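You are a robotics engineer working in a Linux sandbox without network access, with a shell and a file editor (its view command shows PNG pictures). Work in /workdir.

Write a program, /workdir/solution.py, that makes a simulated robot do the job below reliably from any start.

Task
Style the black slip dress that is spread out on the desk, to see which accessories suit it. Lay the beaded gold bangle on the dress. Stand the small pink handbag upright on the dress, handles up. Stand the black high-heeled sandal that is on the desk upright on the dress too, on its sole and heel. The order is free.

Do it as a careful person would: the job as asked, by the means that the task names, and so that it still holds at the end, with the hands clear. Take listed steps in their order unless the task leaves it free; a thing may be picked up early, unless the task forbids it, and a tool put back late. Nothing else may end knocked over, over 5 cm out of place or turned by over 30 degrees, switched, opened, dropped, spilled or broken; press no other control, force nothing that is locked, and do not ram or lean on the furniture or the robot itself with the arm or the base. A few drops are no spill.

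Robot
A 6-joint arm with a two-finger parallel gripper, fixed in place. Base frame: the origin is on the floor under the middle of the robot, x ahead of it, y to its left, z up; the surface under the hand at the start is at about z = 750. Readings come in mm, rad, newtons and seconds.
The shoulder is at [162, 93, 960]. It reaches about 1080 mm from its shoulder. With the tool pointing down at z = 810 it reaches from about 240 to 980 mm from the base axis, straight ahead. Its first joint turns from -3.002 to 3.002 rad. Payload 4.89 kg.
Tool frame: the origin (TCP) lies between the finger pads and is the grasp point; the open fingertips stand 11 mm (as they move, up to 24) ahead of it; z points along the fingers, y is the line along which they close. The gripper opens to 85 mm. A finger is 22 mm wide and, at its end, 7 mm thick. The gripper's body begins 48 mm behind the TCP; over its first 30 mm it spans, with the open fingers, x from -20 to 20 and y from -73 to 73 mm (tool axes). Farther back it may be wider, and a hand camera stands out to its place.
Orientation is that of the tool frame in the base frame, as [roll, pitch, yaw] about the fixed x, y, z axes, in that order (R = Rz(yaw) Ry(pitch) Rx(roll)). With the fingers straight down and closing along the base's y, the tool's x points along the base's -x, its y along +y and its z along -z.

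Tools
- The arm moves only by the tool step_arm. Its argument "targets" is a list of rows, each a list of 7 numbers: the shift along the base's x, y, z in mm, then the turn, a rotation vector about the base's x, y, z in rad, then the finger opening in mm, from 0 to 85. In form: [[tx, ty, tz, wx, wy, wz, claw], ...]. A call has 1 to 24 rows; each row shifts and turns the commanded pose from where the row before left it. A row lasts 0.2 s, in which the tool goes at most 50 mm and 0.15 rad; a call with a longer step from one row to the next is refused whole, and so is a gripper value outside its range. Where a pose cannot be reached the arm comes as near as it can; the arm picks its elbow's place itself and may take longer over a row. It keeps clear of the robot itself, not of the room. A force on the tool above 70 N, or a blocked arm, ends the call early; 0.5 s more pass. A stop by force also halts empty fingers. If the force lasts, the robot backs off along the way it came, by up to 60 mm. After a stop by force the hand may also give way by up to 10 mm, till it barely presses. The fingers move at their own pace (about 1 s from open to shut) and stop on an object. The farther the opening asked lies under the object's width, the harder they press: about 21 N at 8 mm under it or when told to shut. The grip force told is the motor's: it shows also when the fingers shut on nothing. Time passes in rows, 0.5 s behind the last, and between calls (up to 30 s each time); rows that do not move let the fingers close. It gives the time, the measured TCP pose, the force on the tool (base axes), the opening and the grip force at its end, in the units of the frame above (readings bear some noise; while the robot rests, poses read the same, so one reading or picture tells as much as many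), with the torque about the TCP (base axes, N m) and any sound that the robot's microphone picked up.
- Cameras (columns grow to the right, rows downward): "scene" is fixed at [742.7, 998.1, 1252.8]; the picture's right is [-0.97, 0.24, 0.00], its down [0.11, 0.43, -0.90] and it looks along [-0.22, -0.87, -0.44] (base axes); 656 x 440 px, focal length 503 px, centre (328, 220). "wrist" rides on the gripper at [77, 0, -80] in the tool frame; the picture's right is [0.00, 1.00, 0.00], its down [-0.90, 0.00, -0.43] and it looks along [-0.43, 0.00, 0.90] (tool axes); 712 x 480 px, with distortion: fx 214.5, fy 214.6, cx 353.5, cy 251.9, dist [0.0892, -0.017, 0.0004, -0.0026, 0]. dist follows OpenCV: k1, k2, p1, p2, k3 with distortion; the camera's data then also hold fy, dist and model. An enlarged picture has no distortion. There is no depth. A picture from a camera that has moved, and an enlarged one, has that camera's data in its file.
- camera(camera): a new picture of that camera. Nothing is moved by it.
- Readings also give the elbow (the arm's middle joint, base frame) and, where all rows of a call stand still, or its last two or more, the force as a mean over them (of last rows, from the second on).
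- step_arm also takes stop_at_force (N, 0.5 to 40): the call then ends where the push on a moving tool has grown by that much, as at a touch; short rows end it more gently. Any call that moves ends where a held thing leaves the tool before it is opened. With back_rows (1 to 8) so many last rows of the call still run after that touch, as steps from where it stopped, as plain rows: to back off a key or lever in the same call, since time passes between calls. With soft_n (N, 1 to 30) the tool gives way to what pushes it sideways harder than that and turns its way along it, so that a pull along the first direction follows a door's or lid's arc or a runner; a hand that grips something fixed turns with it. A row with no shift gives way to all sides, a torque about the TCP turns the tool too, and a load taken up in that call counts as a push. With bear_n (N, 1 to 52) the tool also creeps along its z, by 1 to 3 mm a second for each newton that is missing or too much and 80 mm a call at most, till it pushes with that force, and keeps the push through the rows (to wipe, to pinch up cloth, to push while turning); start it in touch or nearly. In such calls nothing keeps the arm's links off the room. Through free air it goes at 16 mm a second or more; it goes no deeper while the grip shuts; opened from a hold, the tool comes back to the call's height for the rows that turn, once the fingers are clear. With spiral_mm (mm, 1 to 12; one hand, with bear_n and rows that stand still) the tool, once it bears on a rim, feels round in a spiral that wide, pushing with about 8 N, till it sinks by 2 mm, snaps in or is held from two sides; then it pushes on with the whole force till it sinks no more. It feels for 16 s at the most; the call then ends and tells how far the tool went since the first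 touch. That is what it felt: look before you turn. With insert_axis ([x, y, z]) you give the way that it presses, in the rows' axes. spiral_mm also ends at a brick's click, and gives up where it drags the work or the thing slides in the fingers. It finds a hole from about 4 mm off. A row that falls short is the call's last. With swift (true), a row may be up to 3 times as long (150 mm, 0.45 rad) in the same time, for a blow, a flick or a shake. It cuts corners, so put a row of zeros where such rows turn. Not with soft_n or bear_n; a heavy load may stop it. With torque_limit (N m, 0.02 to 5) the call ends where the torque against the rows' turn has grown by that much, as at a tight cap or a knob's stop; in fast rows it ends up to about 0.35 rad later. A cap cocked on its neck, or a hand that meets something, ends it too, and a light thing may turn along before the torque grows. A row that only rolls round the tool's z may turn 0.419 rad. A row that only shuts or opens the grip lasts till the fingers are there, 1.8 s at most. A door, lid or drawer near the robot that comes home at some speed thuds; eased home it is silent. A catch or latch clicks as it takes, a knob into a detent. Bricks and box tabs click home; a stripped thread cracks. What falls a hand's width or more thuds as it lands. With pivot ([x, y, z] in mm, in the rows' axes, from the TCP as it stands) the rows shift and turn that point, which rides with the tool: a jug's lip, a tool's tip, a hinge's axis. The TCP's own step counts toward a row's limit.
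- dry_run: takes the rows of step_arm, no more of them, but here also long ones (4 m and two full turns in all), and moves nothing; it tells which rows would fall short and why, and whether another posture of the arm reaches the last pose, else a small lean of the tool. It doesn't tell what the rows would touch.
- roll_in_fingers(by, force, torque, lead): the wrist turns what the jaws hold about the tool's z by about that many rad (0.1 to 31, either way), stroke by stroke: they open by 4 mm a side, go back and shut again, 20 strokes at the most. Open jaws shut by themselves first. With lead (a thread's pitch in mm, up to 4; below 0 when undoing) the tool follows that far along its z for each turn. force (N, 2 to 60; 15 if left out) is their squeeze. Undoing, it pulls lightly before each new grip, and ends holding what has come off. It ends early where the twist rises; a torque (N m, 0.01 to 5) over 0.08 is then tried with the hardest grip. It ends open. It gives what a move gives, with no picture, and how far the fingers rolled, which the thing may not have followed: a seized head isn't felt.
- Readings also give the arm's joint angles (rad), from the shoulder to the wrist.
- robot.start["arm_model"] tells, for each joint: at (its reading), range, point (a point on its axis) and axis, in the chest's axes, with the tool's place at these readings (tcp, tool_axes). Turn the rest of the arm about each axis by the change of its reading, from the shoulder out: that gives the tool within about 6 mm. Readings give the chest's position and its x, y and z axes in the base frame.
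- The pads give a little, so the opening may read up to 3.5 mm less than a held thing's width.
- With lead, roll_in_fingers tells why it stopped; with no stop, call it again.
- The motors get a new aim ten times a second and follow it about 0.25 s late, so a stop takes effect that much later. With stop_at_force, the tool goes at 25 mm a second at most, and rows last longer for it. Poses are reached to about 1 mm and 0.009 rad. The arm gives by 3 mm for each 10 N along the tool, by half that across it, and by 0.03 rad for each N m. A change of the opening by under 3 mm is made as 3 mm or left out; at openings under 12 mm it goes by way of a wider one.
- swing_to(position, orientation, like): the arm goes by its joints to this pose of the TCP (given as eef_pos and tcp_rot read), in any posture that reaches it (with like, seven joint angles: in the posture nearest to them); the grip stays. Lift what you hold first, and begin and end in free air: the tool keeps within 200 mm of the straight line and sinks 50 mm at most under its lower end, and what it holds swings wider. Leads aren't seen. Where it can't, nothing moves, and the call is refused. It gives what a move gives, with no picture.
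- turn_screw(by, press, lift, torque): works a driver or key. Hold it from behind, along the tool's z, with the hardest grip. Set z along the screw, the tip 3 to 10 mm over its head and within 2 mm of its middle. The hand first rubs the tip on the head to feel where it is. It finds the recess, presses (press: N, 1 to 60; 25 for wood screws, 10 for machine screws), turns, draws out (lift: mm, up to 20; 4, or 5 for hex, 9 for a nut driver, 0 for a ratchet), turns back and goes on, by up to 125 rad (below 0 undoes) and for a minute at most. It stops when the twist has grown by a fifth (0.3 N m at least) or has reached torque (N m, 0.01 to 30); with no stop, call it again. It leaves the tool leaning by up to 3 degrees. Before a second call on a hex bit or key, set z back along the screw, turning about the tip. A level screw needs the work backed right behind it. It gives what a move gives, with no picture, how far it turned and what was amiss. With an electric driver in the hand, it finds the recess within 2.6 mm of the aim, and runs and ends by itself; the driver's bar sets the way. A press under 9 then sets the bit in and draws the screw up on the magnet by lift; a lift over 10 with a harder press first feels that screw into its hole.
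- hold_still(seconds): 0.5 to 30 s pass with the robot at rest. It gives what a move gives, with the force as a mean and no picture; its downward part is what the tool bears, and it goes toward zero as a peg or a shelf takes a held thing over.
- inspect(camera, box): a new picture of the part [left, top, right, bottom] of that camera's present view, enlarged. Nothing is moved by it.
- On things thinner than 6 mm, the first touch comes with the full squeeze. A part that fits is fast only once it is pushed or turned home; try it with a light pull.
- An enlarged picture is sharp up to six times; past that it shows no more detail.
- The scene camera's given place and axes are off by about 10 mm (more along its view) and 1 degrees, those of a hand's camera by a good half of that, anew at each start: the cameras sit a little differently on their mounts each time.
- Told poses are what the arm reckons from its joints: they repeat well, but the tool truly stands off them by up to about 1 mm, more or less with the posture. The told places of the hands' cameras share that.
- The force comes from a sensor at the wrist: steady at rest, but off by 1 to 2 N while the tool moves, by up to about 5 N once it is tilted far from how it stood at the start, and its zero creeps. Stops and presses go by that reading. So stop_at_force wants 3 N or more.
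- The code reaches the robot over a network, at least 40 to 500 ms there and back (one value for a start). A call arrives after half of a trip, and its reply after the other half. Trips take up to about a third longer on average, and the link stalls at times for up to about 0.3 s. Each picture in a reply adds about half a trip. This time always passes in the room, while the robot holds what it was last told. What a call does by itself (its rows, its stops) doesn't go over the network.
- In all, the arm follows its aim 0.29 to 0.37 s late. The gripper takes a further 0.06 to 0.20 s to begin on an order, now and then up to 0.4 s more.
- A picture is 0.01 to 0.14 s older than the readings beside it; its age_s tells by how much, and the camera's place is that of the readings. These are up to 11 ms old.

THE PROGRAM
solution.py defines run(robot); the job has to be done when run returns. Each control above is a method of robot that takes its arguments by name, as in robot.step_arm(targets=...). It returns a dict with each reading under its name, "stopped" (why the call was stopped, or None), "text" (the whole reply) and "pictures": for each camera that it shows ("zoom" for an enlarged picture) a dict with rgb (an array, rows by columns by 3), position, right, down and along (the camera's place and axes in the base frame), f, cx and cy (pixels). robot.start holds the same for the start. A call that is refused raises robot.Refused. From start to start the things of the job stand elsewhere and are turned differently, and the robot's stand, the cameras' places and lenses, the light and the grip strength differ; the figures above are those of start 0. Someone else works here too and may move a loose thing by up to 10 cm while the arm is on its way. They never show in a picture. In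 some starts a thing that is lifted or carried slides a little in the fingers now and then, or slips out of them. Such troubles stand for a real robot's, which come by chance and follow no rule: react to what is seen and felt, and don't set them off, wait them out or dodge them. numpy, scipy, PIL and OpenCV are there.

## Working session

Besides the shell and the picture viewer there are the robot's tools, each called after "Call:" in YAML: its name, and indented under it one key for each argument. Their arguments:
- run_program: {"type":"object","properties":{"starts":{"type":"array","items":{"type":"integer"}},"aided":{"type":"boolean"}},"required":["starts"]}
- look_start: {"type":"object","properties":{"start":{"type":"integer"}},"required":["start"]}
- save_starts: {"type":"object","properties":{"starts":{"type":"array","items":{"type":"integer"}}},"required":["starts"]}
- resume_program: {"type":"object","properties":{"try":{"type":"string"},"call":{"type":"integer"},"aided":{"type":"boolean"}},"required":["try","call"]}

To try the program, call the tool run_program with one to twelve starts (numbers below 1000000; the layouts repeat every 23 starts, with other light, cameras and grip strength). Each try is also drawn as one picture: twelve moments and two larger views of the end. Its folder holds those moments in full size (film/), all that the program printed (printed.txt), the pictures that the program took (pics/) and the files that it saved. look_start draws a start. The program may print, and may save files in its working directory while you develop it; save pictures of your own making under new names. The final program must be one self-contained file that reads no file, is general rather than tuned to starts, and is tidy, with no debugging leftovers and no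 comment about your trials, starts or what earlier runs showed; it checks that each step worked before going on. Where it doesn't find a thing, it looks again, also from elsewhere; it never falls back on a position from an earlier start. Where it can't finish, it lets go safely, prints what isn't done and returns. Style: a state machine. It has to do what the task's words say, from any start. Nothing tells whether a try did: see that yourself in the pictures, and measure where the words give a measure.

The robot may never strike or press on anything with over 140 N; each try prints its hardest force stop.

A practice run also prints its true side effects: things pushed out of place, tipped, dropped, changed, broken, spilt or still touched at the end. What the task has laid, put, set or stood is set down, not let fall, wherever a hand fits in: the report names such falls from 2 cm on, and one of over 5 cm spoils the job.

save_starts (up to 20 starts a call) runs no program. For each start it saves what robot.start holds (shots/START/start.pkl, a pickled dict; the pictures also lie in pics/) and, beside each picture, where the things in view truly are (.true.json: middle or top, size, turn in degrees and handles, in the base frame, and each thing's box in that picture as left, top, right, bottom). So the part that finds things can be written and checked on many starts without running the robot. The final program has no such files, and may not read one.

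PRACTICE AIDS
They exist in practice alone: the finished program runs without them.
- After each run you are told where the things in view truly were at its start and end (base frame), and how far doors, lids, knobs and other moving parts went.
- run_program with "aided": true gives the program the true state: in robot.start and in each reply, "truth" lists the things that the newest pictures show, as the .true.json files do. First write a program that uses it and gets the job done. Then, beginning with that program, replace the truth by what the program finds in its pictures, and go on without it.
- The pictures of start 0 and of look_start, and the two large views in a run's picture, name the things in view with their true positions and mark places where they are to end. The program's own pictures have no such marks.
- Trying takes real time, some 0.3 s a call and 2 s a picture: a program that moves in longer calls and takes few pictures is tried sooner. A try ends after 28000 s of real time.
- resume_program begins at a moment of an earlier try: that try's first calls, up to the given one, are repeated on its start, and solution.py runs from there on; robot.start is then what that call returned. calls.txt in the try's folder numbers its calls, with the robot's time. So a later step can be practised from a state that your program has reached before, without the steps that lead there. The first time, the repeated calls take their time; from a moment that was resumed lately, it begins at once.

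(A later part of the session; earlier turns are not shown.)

```bash
cd /workdir && cat build.sh && wc -l src/* && cat src/p1_head.py src/p2_shapes.py src/p3_arm.py src/p4_camera.py
```

```text
#!/bin/sh
cd /workdir
cat src/p[1-7]*.py > solution.py
[ -n "$1" ] && cat dev/trace.py >> solution.py
[ "$1" = fault ] && cat dev/fault.py >> solution.py
python3 -c "import ast;ast.parse(open('solution.py').read())" && wc -l solution.py
  110 src/p1_head.py
   72 src/p2_shapes.py
  124 src/p3_arm.py
  185 src/p4_camera.py
  173 src/p5_vision.py
  170 src/p6_plan.py
  255 src/p7_job.py
 1089 total
"""Sets a handbag, a sandal and a bangle on the dress that is spread out on the desk.

The hand camera surveys the desk, and measured models of the three things are
fitted to its pictures. A state machine then takes one thing after the other,
carries it low to a free spot on the dress, sets it down by feel and looks at
the result. Lengths are in mm, angles in rad, forces in N.

A tool pose is [x, y, z, yaw, lean]: yaw is the heading of the tool's x axis (it
is not wrapped, as the wrist cannot turn endlessly) and lean tips the fingers
toward that axis. A thing's place is [x, y, heading] on the desk.
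"""
from dataclasses import dataclass
from enum import Enum, auto

import cv2
import numpy as np
from scipy import ndimage
from scipy.spatial import cKDTree
from scipy.spatial.transform import Rotation

DESK_Z = 750.0
TRAVEL_Z = 1070.0
OPEN = 85.0
MAX_ROWS = 24


def tool_pose(x, y, z, yaw_deg, lean_deg):
    return np.array([x, y, z, np.radians(yaw_deg), np.radians(lean_deg)], float)


SURVEY_POSES = [tool_pose(*p) for p in (
    (570, -400, 1190, 180, 0), (670, -190, 1200, 180, -12), (590, 20, 1200, 180, 10),
    (670, 230, 1200, 180, -12), (570, 430, 1190, 180, 0))]
SEARCH_POSES = [tool_pose(*p) for p in (
    (470, -480, 1200, 180, 0), (700, -300, 1170, 150, -20), (450, 0, 1200, 180, 0),
    (740, 50, 1170, 180, -20), (700, 350, 1170, 210, -20), (470, 520, 1200, 180, 0))]
REST_POSE = tool_pose(660, 50, 1200, 180, -16)


# ---------------------------------------------------------------- geometry

def unit(v):
    return v / np.linalg.norm(v, axis=-1, keepdims=True)


def wrap(angle):
    return (angle + np.pi) % (2 * np.pi) - np.pi


def grid(*axes):
    """All combinations of the given values, one to a row."""
    return np.stack(np.meshgrid(*axes, indexing="ij"), -1).reshape(-1, len(axes))


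def turned(vectors, places):
    """Vectors (k, 3) of a thing's frame in base axes, for places (..., 3): (..., k, 3)."""
    c, s = np.cos(places[..., 2, None]), np.sin(places[..., 2, None])
    x, y, z = vectors.T
    return np.stack([c * x - s * y, s * x + c * y, z + 0 * c], -1)


def origins(places):
    return places * [1, 1, 0] + [0, 0, DESK_Z]


def placed(points, places):
    """Points (k, 3) of a thing's frame in the base frame, for places (..., 3): (..., k, 3)."""
    return turned(points, places) + origins(places)[..., None, :]


def tool_axes(poses):
    """The tool's x, y and z axes as matrix columns, for poses (..., 5)."""
    yaw, lean = poses[..., 3], poses[..., 4]
    ahead = np.stack([np.cos(yaw), np.sin(yaw), 0 * yaw], -1)
    side = np.stack([np.sin(yaw), -np.cos(yaw), 0 * yaw], -1)
    up = np.array([0.0, 0.0, 1.0])
    c, s = np.cos(lean)[..., None], np.sin(lean)[..., None]
    return np.stack([c * ahead + s * up, side, s * ahead - c * up], -1)


def backed_off(poses, distance):
    """The poses drawn back along the fingers."""
    result = np.array(poses, float)
    result[..., :3] -= distance * tool_axes(result)[..., 2]
    return result


def raised(poses, height):
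    return poses + np.array([0, 0, height, 0, 0])


def steps_between(start, end, mm, rad):
    """Evenly spaced poses after start, up to and including end."""
    change = end - start
    count = max(1, np.linalg.norm(change[:3]) / mm, np.linalg.norm(change[3:]) / rad)
    return np.linspace(start, end, int(np.ceil(count)) + 1)[1:]


def path_through(poses, mm, rad):
    return np.vstack([steps_between(a, b, mm, rad) for a, b in zip(poses, poses[1:])])


def resampled(corners, spacing):
    """Evenly spaced points along a polyline."""
    corners = np.asarray(corners, float)
    run = np.r_[0, np.cumsum(np.linalg.norm(np.diff(corners, axis=0), axis=1))]
    at = np.linspace(0, run[-1], max(2, round(run[-1] / spacing) + 1))
    return np.stack([np.interp(at, run, column) for column in corners.T], -1)


# ---------------------------------------------------------------- the things' shapes
# A thing's frame stands on the desk under its middle, with x along its length.

# Sandal's sole from heel to toe: x, right edge, left edge, height of the insole.
SOLE = np.array([
    [-119, -10, 5, 80], [-112, -22, 17, 80], [-100, -27, 22, 80], [-80, -29.5, 25, 78],
    [-60, -29.5, 25, 69], [-40, -29.5, 25, 56], [-20, -31, 27, 41], [0, -34.5, 31, 27],
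    [20, -39, 36, 16], [45, -41, 39, 8], [65, -38, 38, 7], [82, -32, 35, 7],
    [100, -22, 28, 7], [114, -10, 19, 7], [121, 1, 9, 7]], float)
# Bag's body from bottom to top: height, half length, half thickness at the ends and in the middle.
BAG_BODY = np.array([
    [2, 93, 27, 35], [15, 97, 30, 38], [70, 96, 29, 38], [130, 91, 25, 33], [174, 82, 19, 26]], float)
BANGLE_RADIUS = 32.5


def sole_points(x, across, beyond=0.0):
    """Points on the insole: across runs from -1 to 1 between its edges, beyond adds mm."""
    right, left, height = (np.interp(x, SOLE[:, 0], SOLE[:, i]) for i in (1, 2, 3))
    y = (left + right) / 2 + across * (left - right) / 2 + beyond * np.sign(across)
    return np.stack([x, y, height], -1)


def sandal_straps():
    arc = np.linspace(0, np.pi, 15)
    straps = []
    for x, rise in ((20.0, 35), (83.0, 21)):
        strap = sole_points(np.full_like(arc, x), np.cos(arc), 0.0)
        strap[:, 2] += rise * np.sin(arc)
        straps.append(strap)
    return np.vstack(straps)


def sandal_back():
    """Ankle ring, heel cup and heel."""
    angle = np.linspace(0, 2 * np.pi, 24, endpoint=False)
    ring = np.stack([-82 + 35.5 * np.cos(angle), -2.5 + 29 * np.sin(angle),
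                     146.5 - 16.5 * np.cos(angle)], -1)
    cup = [resampled([[-117 + abs(y) / 2, y - 2.5, 88], [-117, y / 4 - 2.5, 155]], 14)
           for y in (-16, 0, 16)]
    return np.vstack([ring, *cup, resampled([[-97, -2.5, 6], [-97, -2.5, 66]], 12)])


def sandal_cloud():
    x, across = grid(np.linspace(-119, 121, 21), [-1, 0, 1]).T
    return np.vstack([sole_points(x, across), sandal_straps(), sandal_back()])


def bag_outline(height, count=9):
    """The body's closed outline at a height."""
    length, end, middle = (np.interp(height, BAG_BODY[:, 0], BAG_BODY[:, i]) for i in (1, 2, 3))
    t = np.linspace(-1, 1, count)
    side = np.stack([length * t, middle - (middle - end) * t ** 4, height + 0 * t], -1)
    return np.vstack([side, side * [-1, -1, 1], side[:1]])


def bag_handle(side):
    arc = np.linspace(0, np.pi, 25)
    rise = np.sin(arc) ** 0.85
    bow = np.stack([59 * np.cos(arc), side * (31.5 - 9.7 * rise), 168 + 79 * rise], -1)
    return np.vstack([[56, side * 34, 138], bow, [-56, side * 34, 138]])


def bag_cloud():
    rings = [resampled(bag_outline(height), 20) for height in np.linspace(2, 174, 8)]
    return np.vstack(rings + [resampled(bag_handle(side), 12) for side in (-1, 1)])


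def circle(radius, height, count=24):
    angle = np.linspace(0, 2 * np.pi, count, endpoint=False)
    return np.stack([radius * np.cos(angle), radius * np.sin(angle), height + 0 * angle], -1)


# ---------------------------------------------------------------- the arm

BASE_AXIS = np.array([60.0, 0.0, 960.0])
UPPER_ARM, FOREARM, SIDE_OFFSET, WRIST_LINK, HAND_LENGTH = 425.0, 392.0, 134.0, 100.0, 242.0
ROLL_LIMIT = 2.99


def hand_spheres(opening):
    """Spheres (x, y, z, radius) in the tool frame that cover the hand and its camera."""
    half = opening / 2
    sided = [(half + 4, 8, 12), (half + 4, -8, 13), (half + 12, -28, 17),
             (half * 0.6 + 26, -54, 23), (half * 0.4 + 30, -80, 26)]
    spheres = [(0, side * y, z, r) for y, z, r in sided for side in (-1, 1)]
    spheres += [(0, 0, -72, 26), (0, 0, -112, 42), (0, 0, -150, 42), (0, 0, -195, 47),
                (0, 0, -250, 55), (82, 0, -90, 22), (55, 0, -105, 16), (-45, 0, -98, 22)]
    return np.array(spheres, float)


class Posture:
    """Where the arm's links lie for tool poses (n, 5), and how much reach and roll is left."""

    def __init__(self, poses):
        self.poses = poses = np.atleast_2d(poses)
        self.axes = tool_axes(poses)
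        fingers = self.axes[..., 2]
        wrist = poses[:, :3] - HAND_LENGTH * fingers - BASE_AXIS
        distance = np.maximum(np.hypot(wrist[:, 0], wrist[:, 1]), SIDE_OFFSET + 1)
        pan = np.arctan2(wrist[:, 1], wrist[:, 0]) - np.arcsin(SIDE_OFFSET / distance)
        left = np.stack([-np.sin(pan), np.cos(pan), 0 * pan], -1)
        outward = unit(np.cross(fingers, left))
        forearm_end = wrist - WRIST_LINK * outward - SIDE_OFFSET * left
        span = np.linalg.norm(forearm_end, axis=1)
        self.spare_reach = np.minimum(UPPER_ARM + FOREARM - span, distance - 230)

        x_axis = self.axes[..., 0]
        roll = np.arctan2((np.cross(-outward, x_axis) * fingers).sum(1), (-outward * x_axis).sum(1))
        rough_roll = np.pi + pan - poses[:, 3]
        self.spare_roll = ROLL_LIMIT - abs(rough_roll + wrap(roll - rough_roll))

        along = (span ** 2 + UPPER_ARM ** 2 - FOREARM ** 2) / (2 * span)
        rise = np.sqrt(np.maximum(UPPER_ARM ** 2 - along ** 2, 0))
        way = unit(forearm_end)
        elbow = along[:, None] * way + rise[:, None] * np.cross(way, left)
        links = [(wrist - WRIST_LINK * outward * t, 50) for t in (0.5, 1.0, 1.2)]
        links += [(forearm_end + side * left, 50) for side in (-15, 35, 85)]
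        links += [(forearm_end + t * (elbow - forearm_end), 45) for t in np.arange(0.12, 0.9, 0.12)]
        links += [(elbow + side * left, 65) for side in (0, 70, 140)]
        self.link_centres = np.stack([centre for centre, _ in links], 1) + BASE_AXIS
        self.link_radii = np.array([radius for _, radius in links], float)

    def feasible(self, reach, roll=0.0):
        return (self.spare_reach >= reach) & (self.spare_roll >= roll)

    def clearance(self, obstacles, opening, load=None):
        """For each pose, the gap from arm, hand and load (tool frame points) to the obstacles."""
        hand = hand_spheres(opening)
        if load is not None:
            hand = np.vstack([hand, np.c_[load, np.full(len(load), 6.0)]])
        centres = self.poses[:, None, :3] + np.einsum("nij,kj->nki", self.axes, hand[:, :3])
        centres = np.concatenate([centres, self.link_centres], 1)
        gaps = obstacles.query(centres, distance_upper_bound=170)[0] - np.r_[hand[:, 3], self.link_radii]
        return np.minimum(gaps.min(1), 100.0)


def within_reach(pose):
    """The pose, drawn toward the robot as far as is needed to reach it."""
    inward = np.r_[unit(BASE_AXIS[:2] - pose[:2]), 0, 0, 0]
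    options = pose + np.arange(0, 300, 5.0)[:, None] * inward
    return options[np.argmax(Posture(options).spare_reach >= 12)]


class Arm:
    """Moves the tool and keeps the newest readings."""

    def __init__(self, robot):
        self.robot = robot
        self.reading = robot.start
        self.opening = OPEN

    @property
    def rotation(self):
        return Rotation.from_euler("xyz", self.reading["tcp_rot"])

    @property
    def pose(self):
        axes = self.rotation.as_matrix()
        joints = self.reading["joint angles"]
        rough_yaw = np.pi + joints[0] - joints[-1]
        yaw = rough_yaw + wrap(np.arctan2(axes[0, 1], -axes[1, 1]) - rough_yaw)
        return np.r_[self.reading["eef_pos"], yaw, np.arctan2(axes[2, 0], -axes[2, 2])]

    @property
    def width(self):
        return self.reading["gripper_width"]

    def is_at(self, pose):
        miss = self.pose - pose
        return np.linalg.norm(miss[:3]) < 6 and np.linalg.norm(miss[3:]) < 0.05

    def follow(self, poses, mm=45.0, rad=0.13, touch=None):
        """Goes through the poses, mm and rad to a row; tells whether it arrived unhindered."""
        position, rotation = self.pose[:3], self.rotation
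        rows = []
        for pose in path_through([self.pose, *poses], mm, rad):
            turn = (Rotation.from_matrix(tool_axes(pose)) * rotation.inv()).as_rotvec()
            turn *= min(1.0, 0.148 / max(np.linalg.norm(turn), 1e-9))
            rows.append([float(v) for v in (*(pose[:3] - position), *turn, self.opening)])
            position, rotation = pose[:3], Rotation.from_rotvec(turn) * rotation
        guard = {} if touch is None else {"stop_at_force": touch}
        for first in range(0, len(rows), MAX_ROWS):
            self.reading = self.robot.step_arm(targets=rows[first:first + MAX_ROWS], **guard)
            if self.reading["stopped"]:
                return False
        return self.is_at(poses[-1])

    def set_jaws(self, opening):
        self.opening = opening
        self.reading = self.robot.step_arm(targets=[[0.0] * 6 + [float(opening)]])

    def upward_force(self):
        self.reading = self.robot.hold_still(seconds=0.5)
        return self.reading["force"][2]


# ---------------------------------------------------------------- the hand camera

CAMERA_PLACE = np.array([76.4, 0.0, -80.6])
CAMERA_AXES = np.array([[0, 1, 0], [-0.9026, 0, -0.4305], [-0.4305, 0, 0.9026]]).T
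# One half of the open gripper's outline as the hand camera sees it, in the tool frame.
HAND_OUTLINE = (
    [(-10.4, 42.5, -27.5), (-8.7, 42.5, 8.3), (8.6, 42.5, 8.6)],
    [(7, 53.8, 3), (7, 55.7, -2.2), (7, 55.7, -25.2)],
    [(19.5, 45.3, -36.2), (19.5, 48.5, -38), (19.5, 49.2, -41.9)],
    [(19.5, 18.3, -63.4), (19.5, 29.9, -49.9)],
    [(12, 0, -52.7), (12, 7.5, -50.6), (12, 14.9, -50.6)])


def sampled(image, pixels):
    """The image's values at pixels (..., 2), interpolated."""
    count = pixels.size // 2
    flat = np.resize(pixels.astype(np.float32), (count // 1024 + 1, 1024, 2))
    values = cv2.remap(image, flat, None, cv2.INTER_LINEAR, borderMode=cv2.BORDER_REPLICATE)
    return values.reshape(-1, *image.shape[2:])[:count].reshape(pixels.shape[:-1] + image.shape[2:])


def blurred(image, sigma):
    return cv2.GaussianBlur(image.astype(np.float32), (0, 0), sigma)


def across(pixels, pixels_ahead):
    """Unit normals, in the picture, of lines that run from pixels toward pixels_ahead."""
    return unit((pixels_ahead - pixels)[..., ::-1] * [1, -1] + 1e-6)


def climb(score, start, step, rounds):
    """Pattern search for the best score: halves its step whenever no neighbour is better."""
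    best = np.array(start, float)
    offsets = grid(*[[0, -1, 1] if size else [0] for size in step]) * step
    for _ in range(10 * rounds):
        scores = score(best + offsets)
        best = best + offsets[np.argmax(scores)]
        if np.argmax(scores) == 0:
            offsets, rounds = offsets / 2, rounds - 1
        if rounds == 0:
            break
    return best, scores.max()


class Lens:
    def __init__(self, picture):
        self.focal = np.array([picture["f"], picture.get("fy", picture["f"])], np.float32)
        self.centre = np.array([picture["cx"], picture["cy"]], np.float32)
        self.dist = [float(k) for k in picture.get("dist", np.zeros(5))]

    def pixels(self, local):
        """Columns and rows of points in the camera's frame; far outside for those beside or behind it."""
        local = local.astype(np.float32)
        depth = np.maximum(local[..., 2], 1e-3)
        x, y = local[..., 0] / depth, local[..., 1] / depth
        r2 = np.minimum(x * x + y * y, 4)
        k1, k2, p1, p2, k3 = self.dist
        gain = 1 + r2 * (k1 + r2 * (k2 + r2 * k3))
        x, y = np.clip(x, -3, 3), np.clip(y, -3, 3)
        bent = np.stack([x * gain + 2 * p1 * x * y + p2 * (r2 + 2 * x * x),
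                         y * gain + 2 * p2 * x * y + p1 * (r2 + 2 * y * y)], -1)
        return bent * self.focal + self.centre


def find_mount(pictures):
    """How far the camera sits from its told place (camera axes), from the open gripper's outline."""
    lens = Lens(pictures[0])
    image = blurred(np.log(np.mean([picture["rgb"] for picture in pictures], (0, 3)) + 20), 1.0)
    lines = [resampled(line, 1.5) for line in HAND_OUTLINE]
    lines += [line[::-1] * [1, -1, 1] for line in lines]
    starts, ends = ((np.vstack([line[part] for line in lines]) - CAMERA_PLACE) @ CAMERA_AXES
                    for part in (np.s_[:-1], np.s_[1:]))

    def contrast(mounts):
        a, b = lens.pixels(starts - mounts[:, None]), lens.pixels(ends - mounts[:, None])
        middle, outward = (a + b) / 2, 2.0 * across(a, b)
        return np.tanh((sampled(image, middle + outward) - sampled(image, middle - outward)) / 0.5).mean(1)

    mounts = grid(np.arange(-18, 18.1), np.arange(-18, 18.1), np.arange(-26, 26.1, 2))
    fits = np.concatenate([contrast(part) for part in np.array_split(mounts, 20)])
    mount, fit = climb(contrast, mounts[np.argmax(fits)], [0.5, 0.5, 1], 3)
    return mount if fit > 0.35 else np.zeros(3)


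def ramp(values, zero, one):
    return np.clip((values - zero) / (one - zero), 0, 1)


def pink(red, yellow, light):
    """Strong light washes the bag's pink out, so only a colour that is not pale counts against it."""
    pale = ramp(red + yellow, 0.36, 0.24) * ramp(yellow, 0.14, 0.08) * ramp(light, -1.1, -0.7)
    return pale * ramp(red, -0.01, 0.06) - 2 * (1 - pale)


def tan(red, yellow, light):
    return (ramp(red + yellow, 0.17, 0.3) * ramp(red, 0.6, 0.45) * ramp(red - yellow, -0.2, -0.1)
            * ramp(yellow, 0.04, 0.1) * ramp(light, -1.3, -0.9))


def gold(red, yellow, light):
    return ramp(yellow - 0.9 * red, 0.02, 0.12) * ramp(light, -1.7, -1.2)


def black(red, yellow, light):
    return ramp(light, -0.6, -1.2) * ramp(red, 0.4, 0.25)


def edges(red, yellow, light):
    """Cosine and sine of twice the direction across each edge, scaled by how clear the edge is."""
    lit = np.exp(np.minimum(light, 0))
    channels = np.dstack([light, 2.5 * lit * red, 1.5 * lit * yellow])
    dx, dy = (cv2.Sobel(channels, cv2.CV_32F, i, 1 - i) / 8 for i in (1, 0))
    field = np.dstack([(dx * dx - dy * dy).sum(2), 2 * (dx * dy).sum(2)])
    strength = np.sqrt(np.linalg.norm(field, axis=2)) + 1e-6
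    crest = strength / cv2.dilate(strength, np.ones((3, 3)))
    return field * (crest ** 2 / strength / (strength + 0.012 / np.sqrt(lit)))[..., None]


FEATURES = {"pink": pink, "tan": tan, "gold": gold, "black": black, "edges": edges}


class View:
    """One picture of the hand camera."""

    def __init__(self, picture, opening, mount):
        self.rgb = picture["rgb"]
        self.lens = Lens(picture)
        told_axes = np.array([picture["right"], picture["down"], picture["along"]], float).T
        self.axes = Rotation.from_matrix(told_axes).as_matrix()
        self.position = np.array(picture["position"], float) + self.axes @ mount
        self.clear = self.beside_the_hand(opening, mount)
        self.red, self.yellow, self.light = self.against_the_desk()
        self.maps = {}

    def against_the_desk(self):
        """Redness, yellowness and lightness as log ratios, all zero on the white desk."""
        logs = np.log(blurred(self.rgb, 0.8) + 12)
        pixels, seen = self.pixels(grid(np.arange(430, 1150, 10), np.arange(-500, 600, 10), [DESK_Z]))
        if seen.any():
            colours = sampled(logs, pixels[seen])
            logs -= colours[colours.min(1) > np.percentile(colours.min(1), 95) - 0.3].mean(0)
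        return logs[..., 0] - logs[..., 1], logs[..., 1] - logs[..., 2], logs.mean(2)

    def feature(self, name, blur):
        """A map of how well each pixel shows a colour, or the map of edges, blurred by so many pixels."""
        blur = round(blur * 2) / 2
        if (name, blur) not in self.maps:
            self.maps[name, blur] = (blurred(self.feature(name, 0), blur) if blur
                                     else FEATURES[name](self.red, self.yellow, self.light))
        return self.maps[name, blur]

    def beside_the_hand(self, opening, mount):
        """A mask of the pixels that the gripper does not cover."""
        half, ahead = opening / 2, (OPEN - opening) * 0.22
        boxes = [((-14, 14), (half - 3, half + 16), (-32, min(13 + ahead, 26))),
                 ((-21, 22), (half * 0.5 - 8, half + 16), (-66, min(-30 + ahead, -18))),
                 ((-15, 16), (half, 80), (-80, -32)), ((-38, 38), (-30, 30), (-76, -60)),
                 ((-15, 15), (-20, 20), (-60, -48))]
        mask = np.ones(self.rgb.shape[:2], np.uint8)
        for box in boxes:
            for side in (-1, 1):
                corners = (grid(*box) * [1, side, 1] - CAMERA_PLACE) @ CAMERA_AXES - mount
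                cv2.fillConvexPoly(mask, cv2.convexHull(self.lens.pixels(corners).astype(np.int32)), 0)
        return mask.astype(bool)

    def pixels(self, points):
        """Where base frame points show in the picture, and whether each lies in the clear view."""
        pixels = self.lens.pixels((points - self.position) @ self.axes)
        height, width = self.clear.shape
        inside = np.clip(pixels, 1, [width - 2, height - 2])
        index = (inside + 0.5).astype(np.int32)
        return pixels, (inside == pixels).all(-1) & self.clear[index[..., 1], index[..., 0]]

    def has_in_sight(self, points):
        return self.pixels(points)[1].mean() > 0.7 and np.linalg.norm(points.mean(0) - self.position) < 560


def has_shifted(before, after, point):
    """Whether the picture's patch round a point has moved up or down between two views."""
    pixel = tuple(map(float, before.pixels(point)[0]))
    patch = cv2.getRectSubPix(before.light, (60, 80), pixel)
    match = cv2.matchTemplate(cv2.getRectSubPix(after.light, (66, 160), pixel), patch, cv2.TM_CCOEFF_NORMED).max(1)
    return match.max() < 0.8 or abs(np.argmax(match) - 40) > 11
```

```bash
cd /workdir && cat src/p5_vision.py src/p6_plan.py
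```

```text
# ---------------------------------------------------------------- finding the dress

class Dress:
    """The dress as a map of the desk: how far inside the cloth each cell lies."""

    CELL = 5.0
    XS, YS = np.arange(350, 1300, CELL), np.arange(-750, 800, CELL)

    def __init__(self):
        self.desk = grid(self.XS, self.YS, [DESK_Z + 2])
        self.votes = np.zeros(len(self.desk))
        self.depth = np.zeros((len(self.XS), len(self.YS)))
        self.cells = np.zeros((0, 2))

    def update(self, view, clouds):
        """Takes in a view, but for what the clouds of points cover. Newer views count more."""
        covered = np.zeros(view.clear.shape, np.uint8)
        for cloud in clouds:
            cv2.fillConvexPoly(covered, cv2.convexHull(view.pixels(cloud)[0].astype(np.int32)), 1)
        pixels, seen = view.pixels(self.desk)
        seen &= sampled(cv2.dilate(covered, np.ones((9, 9))), pixels) == 0
        seen &= np.linalg.norm(self.desk - view.position, axis=1) < 850
        self.votes[seen] = 0.7 * self.votes[seen] + sampled(view.feature("black", 0), pixels[seen]) - 0.5
        cloth = ndimage.binary_opening(self.votes.reshape(self.depth.shape) > 0, iterations=4)
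        labels, count = ndimage.label(cloth)
        if count:
            cloth = ndimage.binary_fill_holes(labels == 1 + np.argmax(np.bincount(labels.ravel())[1:]))
        self.depth = ndimage.distance_transform_edt(np.pad(cloth, 1))[1:-1, 1:-1] * self.CELL
        self.cells = self.desk[cloth.ravel(), :2]

    def is_plausible(self):
        return self.depth.max() > 110

    def margin(self, points):
        """How far inside the cloth the outermost of the points (..., k, 3) lies."""
        index = [(points[..., 0] - self.XS[0]) / self.CELL, (points[..., 1] - self.YS[0]) / self.CELL]
        return ndimage.map_coordinates(self.depth, index, order=1).min(-1)


# ---------------------------------------------------------------- finding the things

@dataclass
class Lines:
    """Short pieces of the lines that a thing shows."""
    points: np.ndarray
    tangents: np.ndarray
    normals: np.ndarray     # a piece shows only toward this side; zero if it always shows
    offsets: np.ndarray     # from a tube's middle to its outline

    @staticmethod
    def along(corners, spacing, radius=0.0, normal=(0, 0, 0)):
        line = resampled(corners, spacing)
        points, tangents = (line[1:] + line[:-1]) / 2, unit(line[1:] - line[:-1])
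        return Lines.joined([Lines(points, tangents, points * 0 + normal, np.full(len(points), offset))
                             for offset in {-radius, radius}])

    def thinned(self, factor):
        return Lines(*(field[::factor] for field in vars(self).values()))

    @staticmethod
    def joined(parts):
        return Lines(*(np.concatenate(field) for field in zip(*(vars(part).values() for part in parts))))


@dataclass
class Look:
    """What a thing looks like, in its own frame."""
    colour: str
    inside: np.ndarray      # points that show the colour
    outside: np.ndarray     # points that do not
    lines: Lines
    period: float           # of its heading; 0 if that does not show
    step: float = 15.0      # of the coarsest search
    colour_share: float = 0.6
    shortlist: int = 1000   # how many places the colour alone picks out
    body: np.ndarray = None  # two corners of the box round a solid thing

    def beside_the_body(self, view, places):
        """Which of the outside points the body neither hides nor stands behind."""
        if self.body is None:
            return np.ones((len(places), len(self.outside)))
        away = view.position - origins(places)
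        c, s = np.cos(places[:, 2]), np.sin(places[:, 2])
        eye = np.stack([c * away[:, 0] + s * away[:, 1], c * away[:, 1] - s * away[:, 0], away[:, 2]], -1)
        low, high = ((corner - self.outside) / (eye[:, None] - self.outside + 1e-6) for corner in self.body)
        return np.minimum(low, high).max(-1) > np.maximum(low, high).min(-1)

    def colour_fit(self, view, places, blur):
        pixels, seen = view.pixels(placed(np.vstack([self.inside, self.outside]), places))
        values = sampled(view.feature(self.colour, blur), pixels)
        count = len(self.inside)
        beside = self.beside_the_body(view, places) * seen[:, count:]
        around = (values[:, count:].clip(0) * beside).sum(1) / np.maximum(beside.sum(1), 1)
        return ((values[:, :count] - around[:, None]) * seen[:, :count]).mean(1), seen[:, :count].mean(1)

    def line_fit(self, view, places, blur):
        lines = self.lines.thinned(3 if len(places) > 500 else 1)
        points, tangents = placed(lines.points, places), turned(lines.tangents, places)
        rays = unit(view.position - points)
        sideways = np.cross(tangents, rays)
        length = np.linalg.norm(sideways, axis=-1)
        points = points + sideways * (lines.offsets / (length + 1e-6))[..., None]
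        pixels, seen = view.pixels(points)
        x, y = across(pixels, view.pixels(points + tangents)[0]).transpose(2, 0, 1)
        field = sampled(view.feature("edges", blur), pixels)
        weights = length * ((turned(lines.normals, places) * rays).sum(-1) >= 0)
        match = field[..., 0] * (x * x - y * y) + field[..., 1] * 2 * x * y
        return (1 + blur / 2) * (match * weights * seen).sum(1) / weights.sum(1)

    def fit(self, views, places, step, with_lines=True):
        """How well the views show the thing at each place, give or take a step: 0 to about 1."""
        total, seen_total = np.zeros(len(places)), np.zeros(len(places))
        for view in views:
            distance = view.position[2] - DESK_Z - self.inside[:, 2].mean()
            blur = np.clip(0.45 * step * view.lens.focal[0] / distance, 0.5, 8)
            fit, seen = self.colour_fit(view, places, blur)
            total += self.colour_share * fit
            if with_lines:
                total[seen > 0] += 2 * (1 - self.colour_share) * self.line_fit(view, places[seen > 0], blur)
            seen_total += seen
        return total / np.maximum(seen_total, 0.3 + 0.3 * len(views))

    def search(self, views, centre, spread):
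        """The best place within a spread of a centre and its fit, by a narrowing beam search."""
        step = np.array([1, 1, 0.0175]) * self.step
        counts = np.round(np.minimum(spread, [np.inf, np.inf, self.period / 2]) / step)
        places = centre + grid(*(np.arange(-count, count + 1) for count in counts)) * step
        places = places[np.argsort(-self.fit(views, places, step[0], with_lines=False))[:self.shortlist]]
        neighbours = grid([-1, 0, 1], [-1, 0, 1], [-1, 0, 1] if self.period else [0])
        for beam in (100, 15, 4, 2):
            best = places[np.argsort(-self.fit(views, places, step[0]))[:beam]]
            step = step / 2
            places = np.unique((best[:, None] + neighbours * step).reshape(-1, 3).round(6), axis=0)
        fits = self.fit(views, places, step[0])
        return places[np.argmax(fits)], fits.max()


def bag_look():
    lines, foot = [], bag_outline(5)
    rim_side = np.array([[-70, 21, 171], [-40, 24.5, 171], [40, 24.5, 171], [70, 21, 171]])
    rim_end = np.array([[81, -17, 174], [78.5, 0, 174], [81, 17, 174]])
    for side in (-1, 1):
        flip = np.array([side, side, 1])
        lines += [Lines.along(rim_side * flip, 14), Lines.along(rim_end * flip, 2.5),
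                  Lines.along(bag_handle(side)[2:-2], 14, radius=5.0),
                  Lines.along(foot[:9] * flip, 14, normal=(0, side, 0)),
                  Lines.along(foot[8:10] * flip, 8, normal=(side, 0, 0))]
        for end in (-1, 1):
            seam = BAG_BODY[1:, [1, 2, 0]] * [end, side, 1]
            lines += [Lines.along(seam, 24, normal=(0, side, 0.1)), Lines.along(seam, 24, normal=(end, 0, 0.1))]
    inside = grid([-72, -36, 0, 36, 72], [-14, 14], [15, 95, 170])
    around = np.vstack([grid([-60, 0, 60], [-58, 58]), grid([-118, 118], [-20, 20])])
    outside = np.vstack([np.c_[around, np.full(len(around), height)] for height in (0, 85, 170)])
    return Look("pink", inside, outside, Lines.joined(lines), period=np.pi, colour_share=0.2, shortlist=6000,
                body=np.array([[-102, -43, 0], [102, 43, 180]]))


def sandal_look():
    x = np.array([-100, -80, -60, -40, -20, 0, 40, 58, 102], float)
    inside = sole_points(*grid(x, [-0.6, 0.6]).T)
    outside = np.vstack([sole_points(*grid(x, [-1, 1]).T, beyond=9), [[131, 5, 7]], sandal_straps()[3::4]])
    rim = np.linspace(-100, 121, 30)
    lines = [Lines.along(sole_points(rim, side + 0 * rim, -1.0), 10) for side in (-1, 1)]
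    lines += [Lines.along(strap, 12, radius=3.0) for strap in np.split(sandal_straps(), 2)]
    return Look("tan", inside, outside, Lines.joined(lines), period=2 * np.pi)


def bangle_look():
    ring = circle(BANGLE_RADIUS, 8)
    outside = np.vstack([circle(15, 4, 6), circle(52, 4, 12)])
    return Look("gold", ring, outside, Lines.along(np.vstack([ring, ring[:1]]), 10, radius=5.5), period=0, step=10)


# ---------------------------------------------------------------- the things and their grasps

WHOLE_DESK = np.array([715.0, 0.0, 0.0]), (335, 620, np.pi)
NEARBY = (135, 135, np.pi)
SAME_PLACE = (15, 15, 0.2)
LIKELY_FIT, SURE_FIT, CLEARLY_BETTER = 0.35, 0.53, 0.1


@dataclass
class Hold:
    """One way for the hand to stand while it holds a thing."""
    turn: float = 0.0       # the tool's yaw less the thing's heading
    lean: float = 0.0
    landmark: tuple = None  # a point of the thing that shows if it slides in the fingers


@dataclass
class Thing:
    name: str
    cloud: np.ndarray       # points all over it
    look: Look
    grip: tuple             # where the TCP holds it
    holds: list             # the best first
    symmetry: int           # how many headings are grasped alike
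    opening: float          # of the jaws on the way in
    squeeze: float          # the opening that is asked to hold it
    widths: tuple           # between which the jaws stop on it
    weight: float
    rise: float             # how far back the fingers are clear of it
    lift: float             # how high it is carried
    station: float          # its share of the way along the dress, from the robot's right
    hold: Hold = None       # the chosen one
    place: np.ndarray = None
    found: bool = False     # it was at its place at the last look
    set_down: bool = False  # the hand last left it by setting it down on the dress
    checked: bool = False   # it was looked at since the hand last let go of anything
    tries: int = 0

    def points(self):
        return placed(self.cloud, self.place)

    def locate(self, view):
        """Its place in a view, the fit, and whether it has moved: a new place must fit clearly better."""
        near, far = (self.look.search([view], self.place, spread) for spread in (SAME_PLACE, NEARBY))
        moved = far[1] > near[1] + CLEARLY_BETTER
        return (*(far if moved else near), moved)

    def grasp(self, places):
        """The tool poses that hold the thing at these places."""
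        tcp = placed(np.array([self.grip]), places)[..., 0, :]
        yaw = places[..., 2:] + self.hold.turn
        return np.concatenate([tcp, yaw, np.full_like(yaw, self.hold.lean)], -1)

    def place_under(self, pose):
        """Where the thing stands if it is set down from this tool pose."""
        place = pose[[0, 1, 3]] - [0, 0, self.hold.turn]
        return place - turned(np.array([self.grip]), place)[0] * [1, 1, 0]

    def as_load(self):
        """The cloud in the frame of the tool that holds it."""
        return (self.cloud - self.grip) @ tool_axes(self.grasp(np.zeros(3)))


def things_of_the_job():
    """Tallest first: the arm passes above the others while it holds the bag's handles.

    The sandal is taken by its arch, with the hand leaning away from the ankle ring. Its second
    hold has the hand turned round, for the headings to which the wrist cannot roll.
    """
    sandal_holds = [Hold(0.0, -0.52, (20, -1.5, 49)), Hold(np.pi, 0.52, (-122, -2.5, 86))]
    return [
        Thing("handbag", bag_cloud(), bag_look(), grip=(0, 0, 241), holds=[Hold()], symmetry=2,
              opening=OPEN, squeeze=42, widths=(47, 64), weight=4.3, rise=70, lift=29, station=0.33),
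        Thing("sandal", sandal_cloud(), sandal_look(), grip=(-33, -2, 50), holds=sandal_holds, symmetry=1,
              opening=OPEN, squeeze=45, widths=(50, 70), weight=2.3, rise=120, lift=18, station=0.64),
        Thing("bangle", circle(BANGLE_RADIUS + 5, 8), bangle_look(), grip=(0, -31.5, 26), holds=[Hold()], symmetry=12,
              opening=48, squeeze=0, widths=(7, 22), weight=0.4, rise=70, lift=22, station=0.87)]


# ---------------------------------------------------------------- planning

def clouds_of(things):
    return [thing.points() for thing in things if thing.place is not None]


def obstacles_of(things):
    return cKDTree(np.vstack(clouds_of(things) + [np.zeros((1, 3))]))


def crowding(clearance, comfortable=45.0):
    return np.maximum(comfortable - clearance, 0) ** 2


def plan_grasp(thing, obstacles, yaw_now, spare=0.0):
    """The best grasp pose, or None. With spare = 1 it leaves room to be corrected later."""
    headings = thing.place[2] + np.arange(-2 * thing.symmetry, 2 * thing.symmetry + 1) * 2 * np.pi / thing.symmetry
    poses = thing.grasp(grid(thing.place[:1], thing.place[1:2], headings))
    usable, clearance = np.ones(len(poses), bool), np.full(len(poses), np.inf)
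    for distance in np.linspace(0, thing.rise, 4):
        posture = Posture(backed_off(poses, distance))
        usable &= posture.feasible(reach=2 + 4 * spare, roll=0.12 * spare)
        clearance = np.minimum(clearance, posture.clearance(obstacles, thing.opening))
    usable &= clearance > 1 + 3 * spare
    cost = crowding(clearance) + 40 * abs(poses[:, 3] - np.pi) + 60 * abs(poses[:, 3] - yaw_now)
    return poses[np.argmin(np.where(usable, cost, np.inf))] if usable.any() else None


def plan_spots(thing, dress, obstacles, yaw_now):
    """Tool poses that set the thing down wholly on the dress, the best first."""
    low, high = dress.cells.min(0), dress.cells.max(0)
    turns = np.radians(np.arange(-180, 181, 15) if thing.symmetry < 4 else [-60, -30, 0, 30, 60])
    places = grid(np.arange(low[0], high[0], 15), np.arange(low[1], high[1], 15), yaw_now - thing.hold.turn + turns)
    poses = thing.grasp(places)
    kept = Posture(backed_off(poses, thing.rise)).feasible(reach=12, roll=0.12) & Posture(poses).feasible(reach=25)
    places, poses = places[kept], poses[kept]
    margin = dress.margin(placed(thing.cloud[::3], places))
    kept = margin > 15
    places, poses, margin = places[kept], poses[kept], margin[kept]
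    station = np.quantile(dress.cells[:, 1], thing.station)
    cost = 3 * crowding(margin, 50) + 0.25 * (places[:, 1] - station) ** 2 + 150 * abs(poses[:, 3] - yaw_now)
    kept = np.argsort(cost)[:4000]
    poses, cost = poses[kept], cost[kept]
    clearance = np.minimum(Posture(poses).clearance(obstacles, thing.opening, thing.as_load()[::2]),
                           Posture(backed_off(poses, thing.rise / 2)).clearance(obstacles, thing.opening))
    order = np.argsort(cost + 2 * crowding(clearance, 65))
    return poses[order[clearance[order] > 15]]


def plan_carry(thing, start, end, obstacles):
    """Poses of a level way from start to end that keeps hand and load clear, or None."""
    load = thing.as_load()[::2]
    least = min(12.0, Posture(start).clearance(obstacles, thing.widths[1], load)[0] - 3)
    best, best_cost = None, np.inf
    for share, aside, turn in grid([0.5, 0.15, 0.85], [0, -70, 70, -140, 140], [0.5, 0, 1]):
        via = start + (end - start) * [share, 0.5, 0.5, turn, 0.5] + [0, aside, 0, 0, 0]
        detour = np.linalg.norm(via[:3] - start[:3]) + np.linalg.norm(end[:3] - via[:3])
        cost = detour + 20 * abs(turn - 0.4)
        if cost >= best_cost:
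            continue
        posture = Posture(path_through([start, via, end], 15, 0.1))
        clearance = posture.clearance(obstacles, thing.widths[1], load)
        cost += crowding(clearance).sum() / 10
        if cost < best_cost and clearance.min() > least and posture.feasible(reach=2).all():
            best, best_cost = [via, end], cost
    return best


def plan_way(thing, grasp, dress, obstacles):
    """Poses that carry the thing from its grasp to just above a spot on the dress, or None."""
    for spot in plan_spots(thing, dress, obstacles, grasp[3])[:400:20]:
        way = plan_carry(thing, raised(grasp, thing.lift), raised(spot, thing.lift), obstacles)
        if way:
            return way
    return None


def plan_travel(start, end):
    """Poses of a way for the empty hand that passes above everything."""
    above = [within_reach(raised(pose, max(TRAVEL_Z - pose[2], 0))) for pose in (start, end)]
    way = [up for up, pose in zip(above, (start, end)) if pose[2] < TRAVEL_Z - 10]
    return way + [end]


def viewpoint(place, aside):
    """A pose that looks down at a place from the robot's side, and from so far to its left."""
    x = max(place[0] - 110, 480.0)
    lean = -np.arctan2(place[0] - x + 77, 450) + 0.1
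    return within_reach(np.array([x, place[1] + aside, 1150, np.pi, lean]))
```

```bash
cd /workdir && cat src/p7_job.py
```

```text
# ---------------------------------------------------------------- the job

CLOTH = 2.0
MAX_TRIES, MAX_SURVEYS, MAX_STEPS = 10, 4, 600


class State(Enum):
    SURVEY = auto()
    CHOOSE = auto()
    SIGHT = auto()
    PLAN = auto()
    APPROACH = auto()
    DESCEND = auto()
    GRIP = auto()
    LIFT = auto()
    CARRY = auto()
    SET_DOWN = auto()
    RELEASE = auto()
    FINISH = auto()


class Job:
    """Each state is a method that does one step, checks it and names the next state."""

    def __init__(self, robot):
        self.robot = robot
        self.arm = Arm(robot)
        self.things = things_of_the_job()
        self.dress = Dress()
        self.mount = None
        self.surveys = 0
        self.thing = None       # the one being worked on
        self.grasp = None
        self.way = None
        self.legs = []          # what is left of the way
        self.holding = False
        self.empty_force = 0.0
        self.grip_width = 0.0
        self.grip_view = None

    def run(self):
        state = State.SURVEY
        try:
            for _ in range(MAX_STEPS):
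                state = getattr(self, state.name.lower())()
                if state is State.FINISH:
                    break
        except self.robot.Refused as refusal:
            print(f"The robot refused a call in state {state.name}: {refusal}")
        self.finish()

    # ------------------------------------------------------------ helpers

    def picture(self):
        return self.robot.camera(camera="wrist")["pictures"]["wrist"]

    def view(self):
        return View(self.picture(), self.arm.width, self.mount)

    def travel(self, pose):
        return self.arm.follow(plan_travel(self.arm.pose, pose))

    def obstacles(self):
        return obstacles_of([thing for thing in self.things if thing is not self.thing])

    def is_on_dress(self, thing):
        return thing.found and self.dress.margin(thing.points()) > 0

    def is_done(self, thing):
        return thing.set_down and self.is_on_dress(thing)

    def observe(self):
        """Takes a picture and brings the places up to date; tells whether it shows the present thing."""
        view = self.view()
        place, fit, _ = self.thing.locate(view)
        if fit > SURE_FIT:
            self.thing.place = place
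        for other in self.things:
            if other is not self.thing and other.found and view.has_in_sight(other.points()):
                other_place, other_fit, moved = other.locate(view)
                if moved and other_fit > SURE_FIT + CLEARLY_BETTER:
                    other.place = other_place
        self.dress.update(view, clouds_of(self.things))
        return fit > SURE_FIT

    def aim_anew(self, tolerance):
        """Looks again and corrects the grasp; tells whether it is still within so many mm of the old one."""
        grasp = plan_grasp(self.thing, self.obstacles(), self.grasp[3]) if self.observe() else None
        if grasp is None or np.linalg.norm((grasp - self.grasp) * [1, 1, 0, 80, 0]) > tolerance:
            return False
        self.grasp = raised(grasp, CLOTH if self.dress.margin(grasp[None, :3]) > 0 else 0)
        return True

    def is_held_as_gripped(self):
        thing = self.thing
        if abs(self.arm.width - self.grip_width) > (1.5 if thing.squeeze else 5):
            return False
        if thing.hold.landmark:
            point = placed(np.array([thing.hold.landmark]), thing.place)[0]
            return not has_shifted(self.grip_view, self.view(), point)
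        return thing.weight < 3 or self.empty_force - self.arm.upward_force() > thing.weight / 2

    def is_between_jaws(self):
        return self.thing.widths[0] < self.arm.width < self.thing.widths[1]

    # ------------------------------------------------------------ states

    def survey(self):
        """Looks over the whole desk, from other places each time, for the dress and the missing things."""
        poses = (SURVEY_POSES, SEARCH_POSES)[self.surveys % 2]
        self.surveys += 1
        self.arm.opening = OPEN
        pictures = []
        for pose in poses if self.arm.pose[1] < 0 else poses[::-1]:
            self.travel(pose)
            pictures.append(self.picture())
        if self.mount is None:
            self.mount = find_mount(pictures)
        views = [View(picture, OPEN, self.mount) for picture in pictures]
        for thing in self.things:
            if not thing.found:
                place, fit = thing.look.search(views, *WHOLE_DESK)
                if fit > LIKELY_FIT:
                    thing.place, thing.found = place, True
        for view in views:
            self.dress.update(view, clouds_of(self.things))
        return State.CHOOSE

    def choose(self):
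        """Picks the next thing to move; when none is left, the next one to check once more."""
        complete = self.dress.is_plausible() and all(thing.found for thing in self.things)
        if not complete and self.surveys < MAX_SURVEYS:
            return State.SURVEY
        if not self.dress.is_plausible():
            return State.FINISH
        found = [thing for thing in self.things if thing.found]
        waiting = [thing for thing in found if not self.is_done(thing) and thing.tries < MAX_TRIES]
        waiting += [thing for thing in reversed(found) if not thing.checked]
        if not waiting:
            return State.FINISH
        self.thing = waiting[0]
        return State.SIGHT

    def sight(self):
        """Looks at the thing from above, and from either side if it does not show."""
        thing = self.thing
        self.arm.opening = OPEN
        for aside in (0, -140, 140):
            self.travel(viewpoint(thing.place, aside))
            thing.found = self.observe()
            if thing.found:
                break
        thing.checked = True
        if thing.found and not self.is_done(thing) and thing.tries < MAX_TRIES:
            return State.PLAN
        return State.CHOOSE

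    def plan(self):
        """Plans the grasp and the way. A thing that is hemmed in waits till the others have moved."""
        thing = self.thing
        thing.tries += 1
        for hold in thing.holds:
            thing.hold = hold
            self.grasp = plan_grasp(thing, self.obstacles(), self.arm.pose[3], spare=1)
            self.way = None if self.grasp is None else plan_way(thing, self.grasp, self.dress, self.obstacles())
            if self.way:
                return State.APPROACH
        self.things.sort(key=lambda other: other is thing)
        return State.CHOOSE

    def approach(self):
        """Brings the hand over the thing in two stages, and aims anew at each."""
        rise = self.thing.rise
        self.arm.opening = self.thing.opening
        hover = backed_off(self.grasp, rise)
        if not (self.travel(within_reach(raised(hover, max(TRAVEL_Z - hover[2], 70)))) and self.aim_anew(30)):
            return State.SIGHT
        if not (self.arm.follow([backed_off(self.grasp, rise)], mm=30) and self.aim_anew(18)):
            return State.SIGHT
        return State.DESCEND

    def descend(self):
        """Slides the open fingers round the thing, and makes sure that it is between them."""
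        thing = self.thing
        if not self.arm.follow([backed_off(self.grasp, thing.rise), self.grasp], mm=6, rad=0.05, touch=6):
            return State.RELEASE
        _, fit = thing.look.search([self.view()], thing.place, (0, 0, 0))
        return State.GRIP if fit > LIKELY_FIT else State.RELEASE

    def grip(self):
        self.thing.set_down = False
        self.empty_force = self.arm.upward_force()
        self.arm.set_jaws(self.thing.squeeze)
        if not self.is_between_jaws():
            return State.RELEASE
        self.holding = True
        self.thing.place = self.thing.place_under(self.arm.pose)
        self.grip_width = self.arm.width
        self.grip_view = self.view() if self.thing.hold.landmark else None
        return State.LIFT

    def lift(self):
        start = raised(self.grasp, self.thing.lift)
        self.legs = list(path_through([start, *self.way], mm=45, rad=0.3))
        lifted = self.arm.follow([start], mm=4)
        return State.CARRY if lifted and self.is_held_as_gripped() else State.SET_DOWN

    def carry(self):
        """One short, slow leg of the way. A thing that has moved in the fingers is put down and taken anew."""
        if not (self.arm.follow(self.legs[:1], mm=5, rad=0.03, touch=5) and self.is_held_as_gripped()):
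            return State.SET_DOWN
        self.legs.pop(0)
        return State.CARRY if self.legs else State.SET_DOWN

    def set_down(self):
        """Lowers the thing till the desk takes its weight."""
        thing = self.thing
        if self.is_between_jaws():
            down = raised(self.arm.pose, DESK_Z + thing.grip[2] - 6 - self.arm.pose[2])
            self.arm.follow([down], mm=1.5, touch=0.6 * thing.weight + 3)
        thing.set_down = not self.legs and self.is_between_jaws()
        thing.place = thing.place_under(self.arm.pose)
        return State.RELEASE

    def release(self):
        """Opens the jaws and draws the fingers back the way they came."""
        self.arm.set_jaws(self.thing.opening)
        self.holding = False
        self.arm.follow([backed_off(self.arm.pose, self.thing.rise)], mm=12)
        for thing in self.things:
            thing.checked = False
        return State.SIGHT

    def finish(self):
        """Leaves the hand empty and high above the desk, and tells what is not done."""
        try:
            if self.holding:
                self.set_down()
                self.release()
            self.travel(REST_POSE)
        except self.robot.Refused as refusal:
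            print(f"The hand could not be cleared: {refusal}")
        if not self.dress.is_plausible():
            print("Not done: the dress was not found.")
        for thing in self.things:
            if not thing.found:
                print(f"Not done: the {thing.name} was not found standing on the desk.")
            elif not self.is_on_dress(thing):
                print(f"Not done: the {thing.name} is not on the dress.")
        if all(self.is_on_dress(thing) for thing in self.things):
            print("Done: the handbag, the sandal and the bangle are on the dress.")


def run(robot):
    Job(robot).run()
```

```bash
cd /workdir && ./build.sh dev && cat dev/trace.py && ls -d tr* runs* 2>/dev/null | head; ls
```

```text
1122 solution.py


import pickle
np.set_printoptions(precision=1, suppress=True, linewidth=200)
NAMES = {'handbag': 'small handbag', 'sandal': 'black evening sandal', 'bangle': 'beaded bangle'}
def run(robot):
    job = Job(robot); out = open('out.txt', 'w'); log = []; cur = ['']; seen = {}
    def picture():
        o = robot.camera(camera='wrist'); T = {t['name']: t for t in o.get('truth') or []}; seen.clear(); seen.update(T)
        p = dict(o['pictures']['wrist']); p['rgb'] = cv2.imencode('.png', p['rgb'])[1]
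        log.append(dict(tag=cur[0], picture=p, truth=T, width=job.arm.width, pose=job.arm.pose))
        return o['pictures']['wrist']
    job.picture = picture
    if 'inject' in globals(): inject(job, robot)
    def wrapped(name):
        f = getattr(job, name)
        def g():
            cur[0] = name + ('' if name == 'survey' or job.thing is None else ' ' + job.thing.name); seen.clear()
            r = f(); o = job.arm.reading; t = job.thing; s = f"{o['time_s']:6.1f} {cur[0]:17s}> {r.name if r else '':8s} p {job.arm.pose[:3]} y {np.degrees(job.arm.pose[3]):.0f} F {o['force']} w {o['gripper_width']} gf {o['grip_force']} #{len(log)}"
            if t is not None and t.place is not None:
                s += f" est {t.place[:2]} {np.degrees(t.place[2]):.0f}"
                q = seen.get(NAMES[t.name])
                if q: s += f" true {q['centre']} {q['yaw'] - 90:.0f} tilt {q['tilt']} foot {q['foot_top_z'][0]}"
                if name == 'sight': s += f" margin {job.dress.margin(t.points()):.0f}"
            s += f" {o['stopped'] or ''} {o.get('sound') or ''}"
            print(s[:330], file=out, flush=True)
            odd = (name, r.name if r else '') in (('approach', 'SIGHT'), ('descend', 'RELEASE'), ('grip', 'RELEASE'), ('lift', 'SET_DOWN'), ('plan', 'CHOOSE'), ('choose', 'SURVEY')) or (name == 'carry' and r.name == 'SET_DOWN' and job.legs) or (name == 'sight' and not t.found) or (name == 'set_down' and not job.legs and not t.set_down)
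            if odd: print(f"{o['time_s']:.0f}s {cur[0]} > {r.name} w {o['gripper_width']} {(o['stopped'] or '')[:40]}")
            return r
        return g
    for s in State: setattr(job, s.name.lower(), wrapped(s.name.lower()))
    try: job.run()
    finally: pickle.dump(log, open('log.pkl', 'wb'))
runs
build.sh
dev
ev3.pkl
mont.py
pics
runs
shots
solution.py
src
start0
v
```

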